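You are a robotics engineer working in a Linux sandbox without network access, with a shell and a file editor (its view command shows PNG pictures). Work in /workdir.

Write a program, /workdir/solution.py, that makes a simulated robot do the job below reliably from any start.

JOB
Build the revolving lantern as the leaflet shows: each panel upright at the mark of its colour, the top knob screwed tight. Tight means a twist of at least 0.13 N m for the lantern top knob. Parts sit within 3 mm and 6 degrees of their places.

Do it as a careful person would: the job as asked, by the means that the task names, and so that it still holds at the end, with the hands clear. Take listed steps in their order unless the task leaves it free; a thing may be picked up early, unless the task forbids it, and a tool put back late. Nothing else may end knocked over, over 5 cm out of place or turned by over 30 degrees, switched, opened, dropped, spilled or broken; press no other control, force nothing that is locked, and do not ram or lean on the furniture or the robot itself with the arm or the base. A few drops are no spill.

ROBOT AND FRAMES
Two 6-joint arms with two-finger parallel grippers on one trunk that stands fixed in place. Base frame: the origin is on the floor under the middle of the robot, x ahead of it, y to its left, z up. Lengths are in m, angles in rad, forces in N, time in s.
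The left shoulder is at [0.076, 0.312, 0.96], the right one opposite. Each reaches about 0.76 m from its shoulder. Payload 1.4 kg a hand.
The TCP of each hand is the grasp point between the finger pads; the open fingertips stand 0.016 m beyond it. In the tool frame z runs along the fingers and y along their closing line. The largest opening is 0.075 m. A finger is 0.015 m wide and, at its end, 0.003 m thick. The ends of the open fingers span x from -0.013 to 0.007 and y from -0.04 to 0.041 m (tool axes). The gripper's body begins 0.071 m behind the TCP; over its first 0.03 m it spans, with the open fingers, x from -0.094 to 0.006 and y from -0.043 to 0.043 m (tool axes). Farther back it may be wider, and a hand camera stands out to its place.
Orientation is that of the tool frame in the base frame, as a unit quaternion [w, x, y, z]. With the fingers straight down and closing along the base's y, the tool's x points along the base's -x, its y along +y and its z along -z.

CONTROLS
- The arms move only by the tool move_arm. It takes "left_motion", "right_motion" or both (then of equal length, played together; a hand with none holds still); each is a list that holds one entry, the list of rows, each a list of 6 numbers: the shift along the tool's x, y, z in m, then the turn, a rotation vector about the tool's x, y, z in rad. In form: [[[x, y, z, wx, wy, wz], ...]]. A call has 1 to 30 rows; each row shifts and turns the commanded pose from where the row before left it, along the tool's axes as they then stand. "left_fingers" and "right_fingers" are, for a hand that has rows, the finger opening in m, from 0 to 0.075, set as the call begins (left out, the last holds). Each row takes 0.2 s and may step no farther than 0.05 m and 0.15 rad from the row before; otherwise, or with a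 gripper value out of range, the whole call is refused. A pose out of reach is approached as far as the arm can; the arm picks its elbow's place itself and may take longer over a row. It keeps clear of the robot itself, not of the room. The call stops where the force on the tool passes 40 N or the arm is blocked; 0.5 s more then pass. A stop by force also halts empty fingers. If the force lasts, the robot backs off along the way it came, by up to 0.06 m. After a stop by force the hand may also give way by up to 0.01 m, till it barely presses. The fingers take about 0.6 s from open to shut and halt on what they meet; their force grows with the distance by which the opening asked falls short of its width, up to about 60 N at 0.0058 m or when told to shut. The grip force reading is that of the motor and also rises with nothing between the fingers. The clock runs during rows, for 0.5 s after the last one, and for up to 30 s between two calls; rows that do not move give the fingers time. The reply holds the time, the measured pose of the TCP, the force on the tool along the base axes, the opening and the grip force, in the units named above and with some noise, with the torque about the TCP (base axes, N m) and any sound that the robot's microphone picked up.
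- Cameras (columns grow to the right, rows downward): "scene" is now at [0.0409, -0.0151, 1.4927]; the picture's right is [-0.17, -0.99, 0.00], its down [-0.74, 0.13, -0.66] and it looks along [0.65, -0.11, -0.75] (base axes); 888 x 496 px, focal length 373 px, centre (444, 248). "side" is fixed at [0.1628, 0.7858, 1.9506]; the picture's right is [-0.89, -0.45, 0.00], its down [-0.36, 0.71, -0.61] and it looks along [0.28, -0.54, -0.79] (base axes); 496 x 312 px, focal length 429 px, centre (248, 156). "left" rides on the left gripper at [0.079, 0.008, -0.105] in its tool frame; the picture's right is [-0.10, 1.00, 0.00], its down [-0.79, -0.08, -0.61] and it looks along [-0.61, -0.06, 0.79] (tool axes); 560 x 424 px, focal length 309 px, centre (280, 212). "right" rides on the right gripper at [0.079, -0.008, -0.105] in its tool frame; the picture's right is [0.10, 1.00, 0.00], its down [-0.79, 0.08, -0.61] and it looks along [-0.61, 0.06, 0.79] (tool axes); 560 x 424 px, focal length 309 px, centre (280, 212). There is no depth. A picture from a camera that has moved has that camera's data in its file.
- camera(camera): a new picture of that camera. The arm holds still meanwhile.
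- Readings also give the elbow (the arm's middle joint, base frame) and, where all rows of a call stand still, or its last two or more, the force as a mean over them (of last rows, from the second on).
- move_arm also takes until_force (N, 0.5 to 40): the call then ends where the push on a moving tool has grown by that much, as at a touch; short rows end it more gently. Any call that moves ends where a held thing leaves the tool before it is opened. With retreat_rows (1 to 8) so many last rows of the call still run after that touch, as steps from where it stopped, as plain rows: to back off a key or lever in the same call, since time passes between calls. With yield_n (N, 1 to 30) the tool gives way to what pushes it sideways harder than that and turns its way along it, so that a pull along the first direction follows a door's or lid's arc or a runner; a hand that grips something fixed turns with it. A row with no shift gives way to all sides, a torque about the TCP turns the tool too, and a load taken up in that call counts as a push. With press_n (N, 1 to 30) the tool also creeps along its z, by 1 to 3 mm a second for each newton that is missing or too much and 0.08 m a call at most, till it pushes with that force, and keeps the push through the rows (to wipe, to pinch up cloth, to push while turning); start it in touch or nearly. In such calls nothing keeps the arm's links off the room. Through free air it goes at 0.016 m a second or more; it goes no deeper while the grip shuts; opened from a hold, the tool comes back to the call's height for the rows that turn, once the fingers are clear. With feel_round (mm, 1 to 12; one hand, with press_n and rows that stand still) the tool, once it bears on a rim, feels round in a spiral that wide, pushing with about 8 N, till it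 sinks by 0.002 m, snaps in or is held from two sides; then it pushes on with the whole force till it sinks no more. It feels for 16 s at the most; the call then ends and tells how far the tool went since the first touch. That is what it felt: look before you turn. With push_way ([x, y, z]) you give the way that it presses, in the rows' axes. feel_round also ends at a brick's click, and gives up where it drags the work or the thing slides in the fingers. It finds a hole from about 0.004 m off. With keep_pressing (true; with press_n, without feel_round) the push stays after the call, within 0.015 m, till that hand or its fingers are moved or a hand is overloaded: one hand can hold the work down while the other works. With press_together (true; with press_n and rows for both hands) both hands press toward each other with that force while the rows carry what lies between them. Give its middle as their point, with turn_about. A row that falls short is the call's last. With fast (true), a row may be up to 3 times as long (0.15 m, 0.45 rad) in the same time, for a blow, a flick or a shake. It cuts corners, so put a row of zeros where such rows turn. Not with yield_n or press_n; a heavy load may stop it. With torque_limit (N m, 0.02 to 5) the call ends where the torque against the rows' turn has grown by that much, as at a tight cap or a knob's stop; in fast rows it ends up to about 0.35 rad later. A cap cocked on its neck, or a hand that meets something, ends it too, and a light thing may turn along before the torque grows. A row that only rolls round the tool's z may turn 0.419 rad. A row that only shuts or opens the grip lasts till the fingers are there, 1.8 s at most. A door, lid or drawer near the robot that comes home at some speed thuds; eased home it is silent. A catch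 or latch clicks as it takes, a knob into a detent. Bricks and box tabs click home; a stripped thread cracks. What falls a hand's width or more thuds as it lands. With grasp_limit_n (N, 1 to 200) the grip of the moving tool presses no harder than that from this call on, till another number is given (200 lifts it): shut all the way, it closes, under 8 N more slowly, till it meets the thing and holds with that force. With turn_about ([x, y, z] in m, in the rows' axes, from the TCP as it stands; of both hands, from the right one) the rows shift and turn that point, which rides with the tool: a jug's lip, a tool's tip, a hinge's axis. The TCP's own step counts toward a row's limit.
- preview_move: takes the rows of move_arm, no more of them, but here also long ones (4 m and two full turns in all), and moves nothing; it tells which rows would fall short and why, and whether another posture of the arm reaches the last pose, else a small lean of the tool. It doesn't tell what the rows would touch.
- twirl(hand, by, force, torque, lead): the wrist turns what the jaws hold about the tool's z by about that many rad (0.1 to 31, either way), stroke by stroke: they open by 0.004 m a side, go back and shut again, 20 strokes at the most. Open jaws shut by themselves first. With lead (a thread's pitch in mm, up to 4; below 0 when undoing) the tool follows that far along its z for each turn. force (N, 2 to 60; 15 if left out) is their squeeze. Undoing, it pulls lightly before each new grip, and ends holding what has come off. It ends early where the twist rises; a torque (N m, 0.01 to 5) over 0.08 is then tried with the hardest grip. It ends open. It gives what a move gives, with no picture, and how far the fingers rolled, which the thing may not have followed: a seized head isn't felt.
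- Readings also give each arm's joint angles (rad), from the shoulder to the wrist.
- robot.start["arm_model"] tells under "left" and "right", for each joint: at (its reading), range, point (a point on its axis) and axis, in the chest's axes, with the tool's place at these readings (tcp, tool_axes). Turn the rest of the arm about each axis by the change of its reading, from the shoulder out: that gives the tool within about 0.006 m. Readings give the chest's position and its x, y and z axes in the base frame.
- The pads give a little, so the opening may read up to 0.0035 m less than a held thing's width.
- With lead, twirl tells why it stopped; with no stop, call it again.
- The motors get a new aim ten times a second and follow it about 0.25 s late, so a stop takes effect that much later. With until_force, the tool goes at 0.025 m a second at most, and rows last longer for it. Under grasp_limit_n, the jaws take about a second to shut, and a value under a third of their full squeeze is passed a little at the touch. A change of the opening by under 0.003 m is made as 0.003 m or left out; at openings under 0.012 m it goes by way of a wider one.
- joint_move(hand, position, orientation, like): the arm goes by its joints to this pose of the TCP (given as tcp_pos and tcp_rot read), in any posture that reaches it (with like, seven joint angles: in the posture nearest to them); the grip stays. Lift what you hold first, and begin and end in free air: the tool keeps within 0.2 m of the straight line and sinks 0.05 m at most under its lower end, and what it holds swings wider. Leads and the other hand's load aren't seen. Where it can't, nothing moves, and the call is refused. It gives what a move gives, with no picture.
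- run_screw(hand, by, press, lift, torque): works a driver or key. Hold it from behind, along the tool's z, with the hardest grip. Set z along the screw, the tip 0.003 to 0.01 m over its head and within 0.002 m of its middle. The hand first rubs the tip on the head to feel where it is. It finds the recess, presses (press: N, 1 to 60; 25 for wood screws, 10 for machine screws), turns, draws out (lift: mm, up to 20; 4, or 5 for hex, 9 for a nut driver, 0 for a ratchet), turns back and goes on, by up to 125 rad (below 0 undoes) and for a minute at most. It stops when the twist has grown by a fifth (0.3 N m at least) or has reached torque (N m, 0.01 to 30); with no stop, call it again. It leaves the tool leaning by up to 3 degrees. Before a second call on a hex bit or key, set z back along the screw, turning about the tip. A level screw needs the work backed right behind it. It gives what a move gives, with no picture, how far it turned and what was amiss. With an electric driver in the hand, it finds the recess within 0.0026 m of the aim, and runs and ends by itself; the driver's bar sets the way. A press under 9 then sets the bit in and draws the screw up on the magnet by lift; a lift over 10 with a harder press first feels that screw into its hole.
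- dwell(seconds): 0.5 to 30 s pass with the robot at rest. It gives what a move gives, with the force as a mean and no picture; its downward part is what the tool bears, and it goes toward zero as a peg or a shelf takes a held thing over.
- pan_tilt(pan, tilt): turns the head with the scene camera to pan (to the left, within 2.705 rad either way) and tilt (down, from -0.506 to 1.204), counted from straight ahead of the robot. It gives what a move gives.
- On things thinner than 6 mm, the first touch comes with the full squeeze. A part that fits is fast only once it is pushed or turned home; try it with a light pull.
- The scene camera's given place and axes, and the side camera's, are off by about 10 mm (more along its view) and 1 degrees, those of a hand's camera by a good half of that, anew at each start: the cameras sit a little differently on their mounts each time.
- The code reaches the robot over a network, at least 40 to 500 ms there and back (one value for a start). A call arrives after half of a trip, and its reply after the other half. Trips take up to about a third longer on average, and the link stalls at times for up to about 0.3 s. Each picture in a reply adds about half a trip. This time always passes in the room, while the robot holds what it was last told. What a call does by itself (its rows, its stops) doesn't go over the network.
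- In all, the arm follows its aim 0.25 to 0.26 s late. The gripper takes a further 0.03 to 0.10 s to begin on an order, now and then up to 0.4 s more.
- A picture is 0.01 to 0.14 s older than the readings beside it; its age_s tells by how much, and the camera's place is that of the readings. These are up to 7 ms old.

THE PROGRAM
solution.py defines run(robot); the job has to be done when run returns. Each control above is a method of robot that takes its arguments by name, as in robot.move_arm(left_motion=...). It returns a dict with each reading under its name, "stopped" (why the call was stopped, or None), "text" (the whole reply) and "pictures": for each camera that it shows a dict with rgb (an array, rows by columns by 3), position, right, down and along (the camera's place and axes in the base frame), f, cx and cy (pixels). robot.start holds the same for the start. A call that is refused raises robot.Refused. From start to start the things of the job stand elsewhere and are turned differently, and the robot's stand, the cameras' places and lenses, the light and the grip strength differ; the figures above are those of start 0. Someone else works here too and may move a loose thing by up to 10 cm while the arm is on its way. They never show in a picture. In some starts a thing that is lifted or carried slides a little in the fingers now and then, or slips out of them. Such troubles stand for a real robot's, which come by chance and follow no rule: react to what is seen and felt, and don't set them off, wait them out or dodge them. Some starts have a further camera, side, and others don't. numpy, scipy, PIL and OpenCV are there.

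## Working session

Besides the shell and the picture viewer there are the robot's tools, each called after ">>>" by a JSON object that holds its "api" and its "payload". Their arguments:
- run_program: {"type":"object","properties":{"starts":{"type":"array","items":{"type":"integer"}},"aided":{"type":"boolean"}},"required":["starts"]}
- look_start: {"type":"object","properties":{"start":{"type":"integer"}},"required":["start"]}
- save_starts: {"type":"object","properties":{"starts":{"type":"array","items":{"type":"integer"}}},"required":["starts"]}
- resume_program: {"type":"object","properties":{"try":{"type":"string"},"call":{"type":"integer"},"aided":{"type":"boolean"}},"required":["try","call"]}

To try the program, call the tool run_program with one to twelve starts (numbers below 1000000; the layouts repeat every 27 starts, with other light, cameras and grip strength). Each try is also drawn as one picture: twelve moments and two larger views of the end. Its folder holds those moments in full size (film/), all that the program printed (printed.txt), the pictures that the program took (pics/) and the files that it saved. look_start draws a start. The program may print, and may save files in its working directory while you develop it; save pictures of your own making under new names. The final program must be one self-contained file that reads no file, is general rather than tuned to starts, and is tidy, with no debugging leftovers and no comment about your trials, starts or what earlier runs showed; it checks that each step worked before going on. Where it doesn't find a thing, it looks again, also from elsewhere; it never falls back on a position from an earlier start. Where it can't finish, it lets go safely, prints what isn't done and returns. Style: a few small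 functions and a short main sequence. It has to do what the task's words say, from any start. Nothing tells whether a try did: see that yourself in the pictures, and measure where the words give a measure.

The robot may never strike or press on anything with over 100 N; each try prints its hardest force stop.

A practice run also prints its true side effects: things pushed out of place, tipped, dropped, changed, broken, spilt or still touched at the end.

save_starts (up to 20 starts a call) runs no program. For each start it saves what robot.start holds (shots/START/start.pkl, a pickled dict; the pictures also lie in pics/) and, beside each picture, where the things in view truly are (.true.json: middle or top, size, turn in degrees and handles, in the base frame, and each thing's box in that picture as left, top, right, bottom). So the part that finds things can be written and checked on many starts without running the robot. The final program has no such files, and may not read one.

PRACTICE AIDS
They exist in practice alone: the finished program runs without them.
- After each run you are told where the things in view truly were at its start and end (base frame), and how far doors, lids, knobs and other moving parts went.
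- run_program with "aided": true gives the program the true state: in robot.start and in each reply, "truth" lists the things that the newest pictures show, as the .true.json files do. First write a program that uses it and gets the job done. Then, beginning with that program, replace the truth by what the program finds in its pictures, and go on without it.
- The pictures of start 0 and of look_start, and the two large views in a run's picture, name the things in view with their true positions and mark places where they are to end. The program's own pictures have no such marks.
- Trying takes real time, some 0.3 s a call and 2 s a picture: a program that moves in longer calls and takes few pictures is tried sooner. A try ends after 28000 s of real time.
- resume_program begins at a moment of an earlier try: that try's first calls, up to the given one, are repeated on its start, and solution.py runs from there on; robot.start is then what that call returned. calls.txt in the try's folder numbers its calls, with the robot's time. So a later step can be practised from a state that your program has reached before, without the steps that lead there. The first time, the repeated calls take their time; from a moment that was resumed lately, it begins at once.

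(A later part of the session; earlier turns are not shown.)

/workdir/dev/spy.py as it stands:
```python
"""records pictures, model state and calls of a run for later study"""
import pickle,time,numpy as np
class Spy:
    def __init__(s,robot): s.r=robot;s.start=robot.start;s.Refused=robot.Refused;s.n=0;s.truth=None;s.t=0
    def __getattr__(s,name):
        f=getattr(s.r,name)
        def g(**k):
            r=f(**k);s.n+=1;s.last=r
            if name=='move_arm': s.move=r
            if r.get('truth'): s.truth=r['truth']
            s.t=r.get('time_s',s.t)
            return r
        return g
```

```bash
cd /workdir; cat src/p9_main.py; cat dev/tail.py; cat dev/build.py
```

```text
# ---------------------------------------------------------------- screwing the knob tight

# Twists as they are read (N m), the wrist's own friction included: one that is well over the 0.13 that is asked,
# one that will do where the whole lantern turns along, and one that shows that the knob has begun to bear.
TIGHT, ENOUGH, BEARING = 0.42, 0.27, 0.19


def arc_round(cell, arm):
    """The longest run of upright poses of the tool round the knob that is in reach, clockwise."""
    poses = frame(rz(degrees(0, 360, 7.5)) @ ry(np.pi), apply(cell.things["base"].pose, 0.189 * UP))
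    poses = poses[arm.leeway(poses) > 0.07]
    if len(poses) < 3:
        raise Trouble("the knob is out of reach from above")
    poses = poses[np.argsort(joints(arm.root, poses)[:, 5])]
    return max(np.split(poses, np.flatnonzero(norm(gap(poses[:-1], poses[1:])) > 9 * DEG) + 1), key=len)[:31]


def knob_gap(cell, arm):
    """See from the hand where the lantern stands, and tell how far the knob still has to go down."""
    base, knob, view = cell.things["base"], cell.things["knob"], cell.view(arm)
    if not cell.refit(view, base, (6, 6, 1.5, 0.5, 0.5, 15)):
        raise Trouble("the lantern is not where it was")
    fit([view], [Play([knob], knob.pose, (0.2, 0.2, 4, 0.2, 0.2, 0.01))], cell.world(), (8, 4, 2, 2))
    print("  knob", round(cell.share, 2), round(knob.local[2, 3] * 1e3, 1), base.pose[:2, 3], round(heading(base.pose[:3, 0]) / DEG, 1))  # dev
    debug(cell, view, "knob gap")  # dev
    truth(cell, "base", "knob")  # dev
    knob.local = frame(p=np.clip(knob.local[2, 3], KNOB_HOME, KNOB_LOOSE) * UP)
    return knob.local[2, 3] - KNOB_HOME


def grip_knob(cell, arm, force):
    """Turn the open hand back, and shut it on the knob. Tell the arc ahead."""
    arc = arc_round(cell, arm)
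    arm.follow(arc[norm(gap(arm.pose, arc)).argmin()::-1], 0.035)
    knob_gap(cell, arm)
    arc = arc_round(cell, arm)
    arm.settle(arc[0], 1.5 * MM, tries=2)
    arm.set_fingers(0, force)
    if not 0.019 < arm.width < 0.029:
        raise Lost(cell.things["knob"], "is not on the rod")
    return arc


def stroke(cell, arm):
    """Turn the knob as far as the wrist goes, pressing lightly. True if the twist grew before that."""
    arc = grip_knob(cell, arm, 30)
    try:
        arm.follow(shifted(arc[1:], -0.008 * UP), 0.035, torque_limit=0.15)
    except Stopped:
        return True
    finally:
        print("  stroke", len(arc), arm.twist, show(gap(cell.things["base"].pose, arm.pose))[:3])  # dev
        arm.set_fingers(0.047)
    return False


def last_twist(cell, arm):
    """Press the lantern down by its knob and twist on in small steps. Tell the most that was read."""
    arc, most = grip_knob(cell, arm, 200), 0
    for angle in np.arange(0.03, min(0.61, 7.5 * DEG * (len(arc) - 1)), 0.03):
        arm.line(shifted(arc[0] @ frame(rz(angle)), -0.014 * UP), 0.004, rest=2)
        most = max(most, arm.twist)
        print("  twist", round(angle, 3), arm.twist, round(gap(arm.reading, arm.aim)[5], 3))  # dev
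        if most > TIGHT:
            break
    arm.line(arc[0] @ frame(rz(angle)), 0.007, fingers=0.047, rest=2)
    return most


def twist_home(cell, arm):
    """Twist the knob on for as long as it bears. True once it is felt to be tight."""
    base = cell.things["base"]
    for _ in range(5):
        before, most = base.pose, last_twist(cell, arm)
        home = knob_gap(cell, arm) < 1.5 * MM
        if home and (most > TIGHT or most > ENOUGH and gap(base.pose, before)[5] > 4 * DEG):
            return True
        if most < BEARING:
            break
    return False


def tighten(cell, step):
    """Screw the knob down, stroke by stroke, till it is seen to be home and felt to be tight."""
    if not try_step(cell, step):
        return False
    arm, knob = cell.nearest_arm(cell.things["base"]), cell.things["knob"]
    reach_for(cell, Plan(arm, knob, GRIPS["knob"], inverse(knob.pose) @ arc_round(cell, arm)[0], None, 0, 0))
    try:
        for _ in range(450 // len(arc_round(cell, arm))):
            stiff = stroke(cell, arm)
            if knob_gap(cell, arm) < (1.8 if stiff else 0.3) * MM and twist_home(cell, arm):
                return True
        raise Trouble("the knob does not get tight")
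    finally:
        arm.set_fingers(0.047)
        arm.line(arm.pose @ BACK)


# ---------------------------------------------------------------- the main sequence

def persist(cell, action, *details, tries=8):
    """Repeat an action till it tells that it is done, as long as there are tries left."""
    for _ in range(tries):
        try:
            if action(cell, *details) is not False:
                return True
        except (Trouble, cell.robot.Refused) as trouble:
            print(f"Trying again: {trouble}.")
            if isinstance(trouble, Lost):
                cell.lost.add(trouble.part)
    return False


def stand_clear(cell):
    """Put what a hand still holds back in its block or on a free spot, and park the arms."""
    for arm in [arm for arm in cell.arms if arm.held]:
        part, (holder, home) = arm.held, cell.homes[arm.held]
        turns = SPIN @ upright(part.pose)[:3, :3]
        goals = holder.pose @ home @ frame(QUARTERS[::2]) if holder else np.array(
            [resting(part.shape, R, spot) for spot in rests(cell, part, arm) for R in turns])
        plan = plan_move(cell, part, goals, 0, 0.03)
        if not plan:
            raise Trouble(f"there is no place to put the {part.name}")
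        set_down(cell, plan)
    cell.make_room()


def run(robot):
    cell, steps = Cell(robot), list(leaflet())
    tasks = {"finding the kit": (survey,), **{f"fitting {step.name}": (try_step, step) for step in steps},
             "tightening the knob": (tighten, steps[-1])}
    persist(cell, raise_arms)
    undone = list(itertools.dropwhile(lambda name: persist(cell, *tasks[name]), tasks))
    if not persist(cell, stand_clear, tries=4):
        undone.append("getting the hands clear")
    print(f"Not done: {', '.join(undone)}." if undone else "The lantern is built and its knob is tight.")

import os,sys,time,pickle
sys.path.insert(0,'/workdir/dev')
from spy import Spy
np.set_printoptions(precision=4,suppress=True,linewidth=170)
def show(d): return (d*np.repeat([1e3,1/DEG],3)).round(1)
NAMES={'lantern base':'base','battery tea light':'light','paper fish drum':'drum','grooved post':'post','carp panel':'red','moon panel':'yellow','lotus panel':'green','boat panel':'blue','lantern roof':'roof','lantern top knob':'knob','slotted block':'rack','post block':'stand'}
def debug(cell,views,label):
    r=cell.robot
    for view in (views if isinstance(views,list) else [views]):
        n=len(r.shots);r.shots.append(label)
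        os.makedirs('v',exist_ok=True)
        pickle.dump(dict(label=f'{n} {label} call {r.n}',jpg=cv2.imencode('.png',view.image.astype(np.uint8))[1],f=view.f,pose=view.pose,tint=view.table_tint,truth=r.truth,bodies=[(b.name,b.pose,b.parent.name if b.parent else None) for b in cell.things.values()],arms=[(a.q,a.width,a.mount) for a in cell.arms],offsets=[a.offsets for a in cell.arms],roots=[a.root for a in cell.arms]),open(f'v/{n:03d}.pkl','wb'))
        open('views.txt','a').write(f'{n} {label} call {r.n}\n')
def truth(cell,*names):
    base=[t for t in cell.robot.truth or [] if t['name']=='lantern base']
    for t in cell.robot.truth or []:
        if NAMES.get(t['name']) in names and base:
            d=(np.array(t['centre'])-base[0]['centre'])@rz(base[0]['yaw']*DEG)*1e3
            if norm(d[:2])<130: print('  TRUE',NAMES[t['name']],d[:2].round() if t is not base[0] else t['centre'],t['yaw']-base[0]['yaw']*(t is not base[0]),t.get('tilt'),(np.array(t.get('foot_top_z'))*1e3-740).round())
_run,_persist=run,persist
def persist(cell,action,*details,**k):
    ok=_persist(cell,action,*details,**k);r=cell.robot
    if details: truth(cell,'base',details[0].name,'post'*(details[0].name=='post 4'))
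    print(f'== {action.__name__} {details[0].name if details else ""} {"ok" if ok else "FAILED"}: call {r.n}, view {len(r.shots)}, {r.t:.0f} s, cpu {time.process_time():.0f}')
    return ok
def run(robot):
    r=Spy(robot);r.shots=[]
    import builtins,io
    log=open('log.txt','w',buffering=1);real=builtins.print
    def both(*a,**k):
        real(*a,**k,file=log)
        if str(a[0] if a else '').startswith(('Trying','Not done','The lantern')): real(*a,**k)
    globals()['print']=both
    _run(r)
"""python3 dev/build.py [dev]: write solution.py from src/; with dev, a frozen copy that prints and saves what it sees"""
import glob,sys,re
dev=len(sys.argv)>1
head='''"""Build the revolving lantern.

The program finds the kit by fitting models of its parts to the pictures, and calibrates the arms by the lantern's base.
One hand then fits part after part in the leaflet's order while the other hand's camera watches, and at last the knob
is screwed down till it is seen to be home and felt to be tight.
"""
'''
parts=[''.join(l for l in open(f) if dev or not l.rstrip().endswith('# dev')).strip('\n') for f in sorted(glob.glob('/workdir/src/p*.py'))]
s=head+'\n\n\n'.join(parts)+'\n'
if dev: s+=open('/workdir/dev/tail.py').read()
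compile(s,'solution.py','exec');open('/workdir/solution.py','w').write(s);print(len(s.split('\n')),'lines, longest',max(map(len,s.split('\n'))))
```

```bash
cd /workdir; cat src/p4_vision.py; cat dev/tile.py dev/lib.py; ls runs | tail -12
```

```text
# ---------------------------------------------------------------- seeing

# Per material: mean and spread of log red/green, log blue/green and log brightness, against the table's.
TINTS = {
    "table": ([0.01, 0.0, -0.1], [0.05, 0.035, 0.3]),
    "red": ([0.92, -0.08, -0.35], [0.19, 0.05, 0.35]),
    "wood": ([0.43, -0.38, -0.35], [0.05, 0.07, 0.45]),
    "block": ([0.51, -0.19, -0.4], [0.05, 0.05, 0.3]),
    "brass": ([0.35, -0.54, -0.45], [0.12, 0.09, 0.35]),
    "white": ([0.28, -0.07, 0.2], [0.06, 0.06, 0.25]),
    "yellow": ([0.44, -0.72, -0.05], [0.06, 0.11, 0.3]),
    "green": ([-0.2, -0.31, -0.5], [0.14, 0.07, 0.35]),
    "blue": ([-0.12, 0.34, -0.4], [0.12, 0.1, 0.35]),
    "grey": ([0.25, -0.02, -0.85], [0.06, 0.045, 0.3]),
    "other": ([0.4, -0.1, -0.3], [0.6, 0.5, 1.2]),
}
GOLDEN = [M["wood"], M["brass"], M["yellow"]]


def likeness(tint):
    """Per material, how much each pixel looks like it."""
    looks = []
    for mean, spread in TINTS.values():
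        d2 = (((tint - np.float32(mean)) / np.float32(spread)) ** 2).sum(-1)
        looks.append((1 + d2 / 8) ** -5.5 / np.prod(spread))
    looks = np.array(looks, np.float32)
    looks /= looks.sum(0)
    wood, brass, yellow = looks[GOLDEN]
    looks[GOLDEN] = wood + 0.7 * brass, brass + 0.7 * (wood + yellow), yellow + 0.7 * brass
    return looks


def sample(image, pixels):
    """The image's values at these places; the middle of its first pixel is (0.5, 0.5)."""
    xy = (pixels.reshape(len(pixels), -1, 2) - 0.5).astype(np.float32)
    values = cv2.remap(image, xy, None, cv2.INTER_LINEAR, borderMode=cv2.BORDER_REPLICATE)
    return values.reshape(pixels.shape[:-1] + image.shape[2:])


def camera_pose(picture):
    axes = np.array([picture["right"], picture["down"], picture["along"]]).T
    return frame(Rotation.from_matrix(axes).as_matrix(), picture["position"])


class View:
    """A picture, the place of its camera and how much each pixel looks like each material."""

    def __init__(self, picture, pose, earlier_tint=None):
        self.image, self.pose = picture["rgb"].astype(np.float32), pose
        self.f, self.centre = picture["f"], np.array([picture["cx"], picture["cy"]])
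        self.size = np.array(self.image.shape[1::-1])
        logs = np.log(cv2.GaussianBlur(self.image, (0, 0), 0.6) + 10)
        tint = np.dstack([logs[..., 0] - logs[..., 1], logs[..., 2] - logs[..., 1], logs.mean(2)])
        self.table_tint = self.find_table_tint(tint, earlier_tint)
        self.looks = likeness(tint - self.table_tint)

    def find_table_tint(self, tint, earlier):
        pixels = np.mgrid[4:self.size[0]:8, 4:self.size[1]:8].reshape(2, -1).T
        spots = self.on_level(pixels, TABLE)
        values = tint[pixels[:, 1], pixels[:, 0]][(np.abs(spots[:, :2] - [0.55, 0]) < [0.3, 0.55]).all(1)]
        teal = values[(values[:, 0] < -0.08) & (np.abs(values[:, 1]) < 0.22) & (values[:, 2] > 4)]
        if len(teal) < 100 and earlier is not None:
            return earlier
        return np.median(teal, axis=0) if len(teal) else np.array([-0.26, 0, 4.95])

    @property
    def eye(self):
        return self.pose[:3, 3]

    def project(self, points):
        local = (points - self.eye) @ self.pose[:3, :3]
        return local[..., :2] / np.maximum(local[..., 2:], 0.01) * self.f + self.centre

    def rays(self, pixels):
        return unit(np.c_[(pixels - self.centre) / self.f, np.ones(len(pixels))]) @ self.pose[:3, :3].T

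    def on_level(self, pixels, height):
        rays = self.rays(pixels)
        return self.eye + rays * ((height - self.eye[2]) / np.minimum(rays[:, 2:], -1e-3))

    def inside(self, pixels, border=3):
        return ((pixels > border) & (pixels < self.size - border)).all(-1)

    def unexplained(self, bodies):
        """The looks, with what these bodies account for made to look like the table."""
        looks = self.looks.copy()
        for body in bodies:
            for material, points in body.shape.solids:
                points = apply(body.pose, points)
                if ((points - self.eye) @ self.pose[:3, 2]).min() > 0.02:
                    outline = cv2.convexHull(self.project(points).round().astype(np.int32))
                    for m in {M[material], *GOLDEN, M["white" if body.name in MARKS else material]}:
                        cv2.fillConvexPoly(looks[m], outline, 0)
                        cv2.polylines(looks[m], [outline], True, 0, 3)
        looks[M["table"]] = np.minimum(looks[M["table"]] + (self.looks - looks).sum(0), 1)
        return looks

    def read(self, looks, points, materials):
        """How much the places of these points look like their materials; nothing outside the picture."""
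        pixels = self.project(points)
        x, y = np.moveaxis(np.clip(pixels, 0, self.size - 1).astype(int), -1, 0)
        return looks[materials, y, x] * self.inside(pixels, 0)

    def stencil(self, bodies, others=(), across=16):
        """A grid of points over the bodies as they would show: points, materials, which are on them and which beside."""
        pixels = np.clip(self.project(np.vstack([apply(b.pose, b.shape.corners) for b in bodies])),
                         -self.size, 2 * self.size)
        low, high = pixels.min(0), pixels.max(0)
        step = max(np.sqrt(np.prod(high - low)) / across, 1)
        grid = np.mgrid[low[0] - 1.5 * step:high[0] + 2 * step:step, low[1] - 1.5 * step:high[1] + 2 * step:step]
        rays = self.rays(grid.reshape(2, -1).T)
        depth, material, owner = cast([*bodies, *others], self.eye, rays)
        on = (owner >= 0) & (owner < len(bodies))
        beside = cv2.dilate(on.reshape(grid.shape[1:]).astype(np.uint8), np.ones((3, 3))).ravel().astype(bool) & ~on
        depth[beside] = np.median(depth[on]) if on.any() else 1
        keep = on | beside
        return self.eye + rays[keep] * depth[keep, None], material[keep], on[keep], beside[keep]

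    def agreement(self, bodies, others, materials=MATERIALS[:-1]):
        """How much the picture looks like the bodies where it should show these materials, and at how many points."""
        points, material, on, _ = self.stencil(bodies, others, across=60)
        use = on & np.isin(material, [M[name] for name in materials]) & self.inside(self.project(points))
        return self.read(self.looks, points[use], material[use]).sum() / max(use.sum(), 1), use.sum()


class Outline:
    """The points of the bodies' edges that a view should show, and the materials on their two sides."""

    def __init__(self, view, bodies, others, creases=False):
        rows = []
        for number, body in enumerate(bodies):
            shape, T = body.shape, body.pose
            sights = unit(apply(inverse(T), view.eye) - shape.points)
            facing = np.einsum("nsk,nk->ns", shape.sides, sights) > 0
            use = (facing[:, 0] != facing[:, 1]) | facing.all(1) & shape.sharp & creases
            use &= ~shape.flat.any(1) | (np.abs((shape.flat * sights).sum(1)) > 0.2)
            ways = shape.tangents[use] * shape.length[use, None]
            rows.append(np.c_[apply(T, shape.points[use]), ways @ T[:3, :3].T, np.full(use.sum(), number)])
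        rows = np.vstack(rows)
        rows = rows[view.inside(view.project(rows[:, :3])) & ((rows[:, :3] - view.eye) @ view.pose[:3, 2] > 0.02)]
        points, pixels = rows[:, :3], view.project(rows[:, :3])
        along = view.project(points + rows[:, 3:6]) - pixels
        normals = unit(along)[:, ::-1] * [1, -1]
        rays = view.rays(np.vstack([pixels, pixels - 1.2 * normals, pixels + 1.2 * normals]))
        depth, material, owner = (a.reshape(3, -1) for a in cast(bodies + others, view.eye, rays))
        distance = norm(points - view.eye)
        own = (owner[1:] >= 0) & (owner[1:] < len(bodies))
        clear = (depth[0] > distance - 1 * MM) & (own | (depth[1:] > distance - 1 * MM)).all(0)
        keep = clear & own.any(0) & (creases | (material[1] != material[2]))
        self.view, self.points, self.pixels, self.normals = view, points[keep], pixels[keep], normals[keep]
        self.bodies, self.number = bodies, rows[keep, 6].astype(int)
        self.material, self.own = material[1:, keep], own[:, keep] & (material[1:, keep] != M["other"])
        self.weight = np.minimum(norm(along[keep]) / 4, 1) * np.where(self.material[0] == self.material[1], 0.3, 1)

    def measure(self, reach):
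        """Score each place across each edge point: is an edge there, with the right materials beside it?"""
        steps = np.arange(-reach - 2, reach + 2.1, 0.5)
        lines = self.pixels[:, None] + self.normals[:, None] * steps[:, None]
        tangents = self.normals[:, None, ::-1] * [1, -1]
        colours = sum(sample(self.view.image, lines + t * tangents) for t in (-1.2, 0, 1.2)) / 3
        change = norm(colours[:, 5:-3] - colours[:, 3:-5])
        step = np.zeros(change.shape)
        for side in (0, 1):
            for material in np.unique(self.material[side, self.own[side]]):
                rows = self.own[side] & (self.material[side] == material)
                look = sample(self.view.looks[material], lines[rows])
                near = np.maximum(*((look[:, :-8], look[:, 2:-6]), (look[:, 8:], look[:, 6:-2]))[side])
                far = (look[:, 8:], look[:, :-8])[side]
                behind = self.material[1 - side, rows, None]
                contrast = np.where(behind == material, far, 1 - np.where(behind == M["other"], 0.6, 0.85) * far)
                step[rows] += near * contrast / self.own[:, rows].sum(0)[:, None]
        peak = np.pad((change[:, 1:-1] >= change[:, :-2]) & (change[:, 1:-1] > change[:, 2:]), ((0, 0), (1, 1)))
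        before, after = np.roll(change, 1, 1), np.roll(change, -1, 1)
        self.offsets = steps[4:-4] + peak * 0.25 * (after - before) / (2 * change - before - after + 1e-6)
        self.scores = peak * step * change / (change + 12)

    def motion(self, play):
        """How far each point moves across its edge, in pixels, as the play's things shift and turn."""
        local = apply(inverse(self.view.pose), self.points)
        slope = np.c_[self.normals, -(self.normals * local[:, :2]).sum(1) / local[:, 2]] * self.view.f / local[:, 2:]
        slope = slope @ self.view.pose[:3, :3].T @ play.pivot[:3, :3]
        moved = np.array([(body in play.bodies()) - (self.view in play.things) for body in self.bodies])
        return np.c_[slope, np.cross(apply(inverse(play.pivot), self.points), slope)] * moved[self.number, None]


class Play(namedtuple("Play", "things pivot spread")):
    """How far some bodies or views may be off together, along and about the pivot frame's axes (mm, degrees)."""

    def bodies(self):
        return [body for thing in self.things if isinstance(thing, Body) for body in thing.family()]


class Match(namedtuple("Match", "found shown information")):
    """Per body, how much of its edges a fit has found and how much should show; and how well the plays are known."""

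    def share(self, *bodies):
        return sum(self.found[body] for body in bodies) / (self.count(*bodies) + 1)

    def count(self, *bodies):
        return sum(self.shown[body] for body in bodies)


def fit(views, plays, world, reaches=(12, 5, 2.5, 2), fixed=()):
    """Move things within their plays till their edges, and those of the fixed bodies, lie on the views' edges."""
    bodies = list(dict.fromkeys([*fixed, *(body for play in plays for body in play.bodies())]))
    others = [body for body in world if body not in bodies]
    prior = np.diag(np.ravel([play.spread * np.repeat([MM, DEG], 3) for play in plays]) ** -2)
    so_far, found, shown, information = np.zeros(len(prior)), [0] * len(bodies), [0] * len(bodies), 0 * prior
    for reach in reaches:
        outlines = [o for o in (Outline(v, bodies, others, creases=reach <= 2) for v in views) if len(o.points)]
        if not outlines:
            break
        for outline in outlines:
            outline.measure(reach)
        J = np.vstack([np.hstack([outline.motion(play) for play in plays]) for outline in outlines])
        offsets, scores, weight, number = (np.concatenate([getattr(outline, name) for outline in outlines])
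                                           for name in ("offsets", "scores", "weight", "number"))
        d = np.zeros(len(prior))
        for width in np.geomspace(reach * 0.6, max(reach * 0.12, 0.5), 8):
            vote = scores ** 2 * np.exp(-0.5 * ((offsets - (J @ d)[:, None]) / width) ** 2)
            w = weight * vote.sum(1) / (vote.sum(1) + 0.05) / max(width, 0.7) ** 2
            aim = (vote * offsets).sum(1) / (vote.sum(1) + 1e-9)
            information = J.T @ (J * w[:, None])
            d = np.linalg.solve(information + prior, J.T @ (w * aim) - prior @ so_far)
        hit = ((scores > 0.15) & (np.abs(offsets - (J @ d)[:, None]) < 1)).any(1)
        found, shown = np.bincount(number, weight * hit, len(bodies)), np.bincount(number, weight, len(bodies))
        so_far += d
        for play, step in zip(plays, d.reshape(-1, 6)):
            for thing in play.things:
                thing.pose = play.pivot @ nudge(step) @ inverse(play.pivot) @ thing.pose
    return Match(dict(zip(bodies, found)), dict(zip(bodies, shown)), information)


def on_table(body, spread=(15, 15, 1.5, 0.5, 0.5, 15)):
    return Play([body], frame(p=body.middle), spread)


def resting(shape, R, spot, level=TABLE):
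    """The pose of a shape that lies so turned on a level, with its middle over the spot."""
    return frame(R, np.r_[spot[:2] - (R @ shape.middle)[:2], level - (shape.corners @ R[2]).min()])


def level_at(spots, blocks):
    """How high a thing rests with its middle over these spots: on one of the blocks, or on the table."""
    level = np.full(np.shape(spots)[:-1], TABLE)
    for block in blocks:
        size = block.shape.solids[0][1].max(0)
        level[(np.abs((spots[..., :2] - block.pose[:2, 3]) @ block.pose[:2, :2]) < size[:2]).all(-1)] = TABLE + size[2]
    return level


def likely_poses(view, body, looks, turns, area, blocks):
    """Where, between the area's two corners, the picture looks like the body at rest: scores and poses, best first."""
    size = np.sort(np.ptp(body.shape.corners, axis=0))[1]
    main, found = body.shape.material[0], []
    step = np.clip(size / 10, 2.5 * MM, 10 * MM)
    spots = np.mgrid[area[0, 0]:area[1, 0]:step, area[0, 1]:area[1, 1]:step].reshape(2, -1).T
    spots = np.c_[spots, level_at(spots, blocks)]
    blur = max(view.f * size / norm(spots.mean(0) - view.eye) / 6, 0.5)
    seen = cv2.GaussianBlur(looks[list(set(body.shape.material) - {M["other"]})].sum(0), (0, 0), blur)
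    spots = spots[view.read(seen[None], spots + min(size / 2, 12 * MM) * UP, 0) > 0.15]
    tiles = np.c_[np.round(spots[:, :2] / (0.2 * (view.eye[2] - TABLE))), spots[:, 2]]
    for tile in np.unique(tiles, axis=0):
        near = spots[(tiles == tile).all(1)]
        for R in turns:
            body.pose = resting(body.shape, R, near.mean(0), tile[2])
            points, material, on, beside = view.stencil(body.family())
            solid = on & (material != M["other"])
            points = points + (near - near.mean(0))[:, None]
            within, around = (mask / max(mask.sum(), 1) for mask in (solid, beside))
            scores = view.read(looks, points, np.where(solid, material, main)) @ (within - 0.5 * around)
            scores *= 0.3 + 0.7 * view.read(looks, points, M["table"]) @ around
            found.append((scores.max(), resting(body.shape, R, near[scores.argmax()], tile[2])))
    return sorted(found, key=first, reverse=True)


def search(view, body, world, turns, area, blocks=()):
    """Put the body where the view shows it best, and tell how well it fits there, from 0 to 1."""
    before, tried, best = body.pose, [], (0, body.pose)
    looks = view.unexplained([other for other in world if other not in body.family()])
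    for score, pose in likely_poses(view, body, looks, turns, area, blocks):
        if score < 0.1 or len(tried) == 4:
            break
        if all(norm(pose[:3, 3] - other[:3, 3]) > 0.015 or norm(gap(pose, other)[3:]) > 20 * DEG for other in tried):
            tried.append(pose)
            body.pose = pose
            share = fit([view], [on_table(body)], world).share(*body.family())
            best = max(best, (np.sqrt(share * score), body.pose), key=first)
    body.pose = best[1] if best[0] else before
    return best[0]


"""python3 tile.py RUN START|- n,n,n [x,y,w]: the program's views with the model drawn in"""
from lib import *
def tile(ims,cols=3,w=600,out='/tmp/a.jpg'):
    ims=[cv2.imread(f) if isinstance(f,str) else f for f in ims]
    ims=[cv2.resize(i,(w,int(i.shape[0]*w/i.shape[1])),interpolation=cv2.INTER_AREA) for i in ims]
    h=max(i.shape[0] for i in ims);ims=[np.pad(i,((0,h-i.shape[0]),(0,0),(0,0))) for i in ims]
    while len(ims)%cols: ims.append(ims[0]*0)
    cv2.imwrite(out,np.vstack([np.hstack(ims[i:i+cols]) for i in range(0,len(ims),cols)]),[1,90])
def rundir(run,s='-'): return glob.glob(f'/workdir/runs/{int(run):03d}_start'+(s if s!='-' else '*'))[0]
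def scene(d,n):
    from mock import cell_for
    k=pickle.load(open(f'{d}/v/{int(n):03d}.pkl','rb'));rgb=cv2.imdecode(k['jpg'],1)
    v=View(dict(rgb=rgb,f=k['f'],cx=rgb.shape[1]/2,cy=rgb.shape[0]/2),k['pose'],k['tint'])
    c=cell_for(0);c.things={n:Body(n,SHAPES[n.split()[0]],T) for n,T,p in k['bodies'] if n.split()[0] in SHAPES}
    for a,r in zip(c.arms,k.get('roots',[])): a.root=a.read_root=r
    for a,(q,w,m) in zip(c.arms,k['arms']): a.width=w;a.mount=m;a.stand_at(chain(a.root,q)[-1])
    for n,T,p in k['bodies']:
        if p in c.things: c.things[n].attach(c.things[p])
    return k,v,c
if __name__=='__main__':
    d=rundir(*sys.argv[1:3]);ims=[]
    for n in sys.argv[3].split(','):
        k,v,c=scene(d,n);S=2;box=None
        if len(sys.argv)>4:
            name,w=sys.argv[4].split(',')[:2];w=int(w);S=max(2,round(600/w));z=float((sys.argv[4].split(',')+[0])[2])
            p=v.project(apply(c.things[name].pose,np.array([0,0,z*MM])));box=(*np.clip(p-w/2,0,v.size-w),w)
        im=draw(v,list(c.things.values()),[b for a in c.arms for b in a.bodies()],S=S,flip=v.size[0]<600,box=box)[...,::-1].copy()
        cv2.putText(im,k['label'],(5,25),0,0.8,(0,255,255),2);ims.append(im)
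    cols=min(len(ims),3) if len(ims)!=4 else 2
    tile(ims,cols,min({1:1120,2:800,3:600}[cols],ims[0].shape[1]))
import glob,sys,pickle,json,time
def debug(*a): pass
def show(d): return (d*np.repeat([1e3,1/DEG],3)).round(1)
for _f in sorted(glob.glob('/workdir/src/p*.py')): exec(compile(open(_f).read(),_f,'exec'))
from sheet import sheet
np.set_printoptions(precision=4,suppress=True,linewidth=170)
def draw(view,bodies,others=[],S=1,flip=True,box=None,creases=True):
    im=cv2.resize(view.image.astype(np.uint8),None,fx=S,fy=S,interpolation=cv2.INTER_CUBIC)
    for b in bodies:
        o=Outline(view,[b],[x for x in bodies+others if x is not b],creases)
        for p in o.pixels:
            x,y=(p*S).astype(int);im[y:y+2,x:x+2]=(255,0,255)
    if box is not None:
        x,y,w=[int(v*S) for v in box];im=im[max(y,0):y+w,max(x,0):x+w]
    return np.ascontiguousarray(im[::-1,::-1] if flip else im)
PAL=np.array([(90,160,160),(200,30,30),(170,130,70),(110,60,40),(255,160,0),(255,255,255),(255,255,0),(0,200,0),(0,0,255),(60,60,60),(255,0,255)],np.uint8)
def classes(view,flip=True):
    im=PAL[view.looks.argmax(0)];return np.ascontiguousarray(im[::-1,::-1] if flip else im)
NAMES={'lantern base':'base','battery tea light':'light','paper fish drum':'drum','grooved post':'post','carp panel':'red','moon panel':'yellow','lotus panel':'green','boat panel':'blue','lantern roof':'roof','lantern top knob':'knob','slotted block':'rack','post block':'stand'}
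def truth_bodies(s):
    T={}
    for f in glob.glob(f'/workdir/shots/{s%27}/pics/*.true.json')+glob.glob(f'/workdir/shots/{s%27+27}/pics/*.true.json'):
        for t in json.load(open(f))['things']: T[(t['name'],tuple(t['centre']))]=t
    out=[]
    for (n,c),t in sorted(T.items()):
        R=rz(t['yaw']*DEG);n=NAMES[n]
        if n=='knob': R=R@ry(-np.pi/2)
        out.append(Body(n,SHAPES[n],frame(R,np.array(c)-R@SHAPES[n].middle)))
    return out
def truth(*a): pass
029_start30
029_start33
029_start35
029_start44
030_start32
030_start37
030_start39
030_start43
032_start45
032_start46
032_start48
032_start49
```

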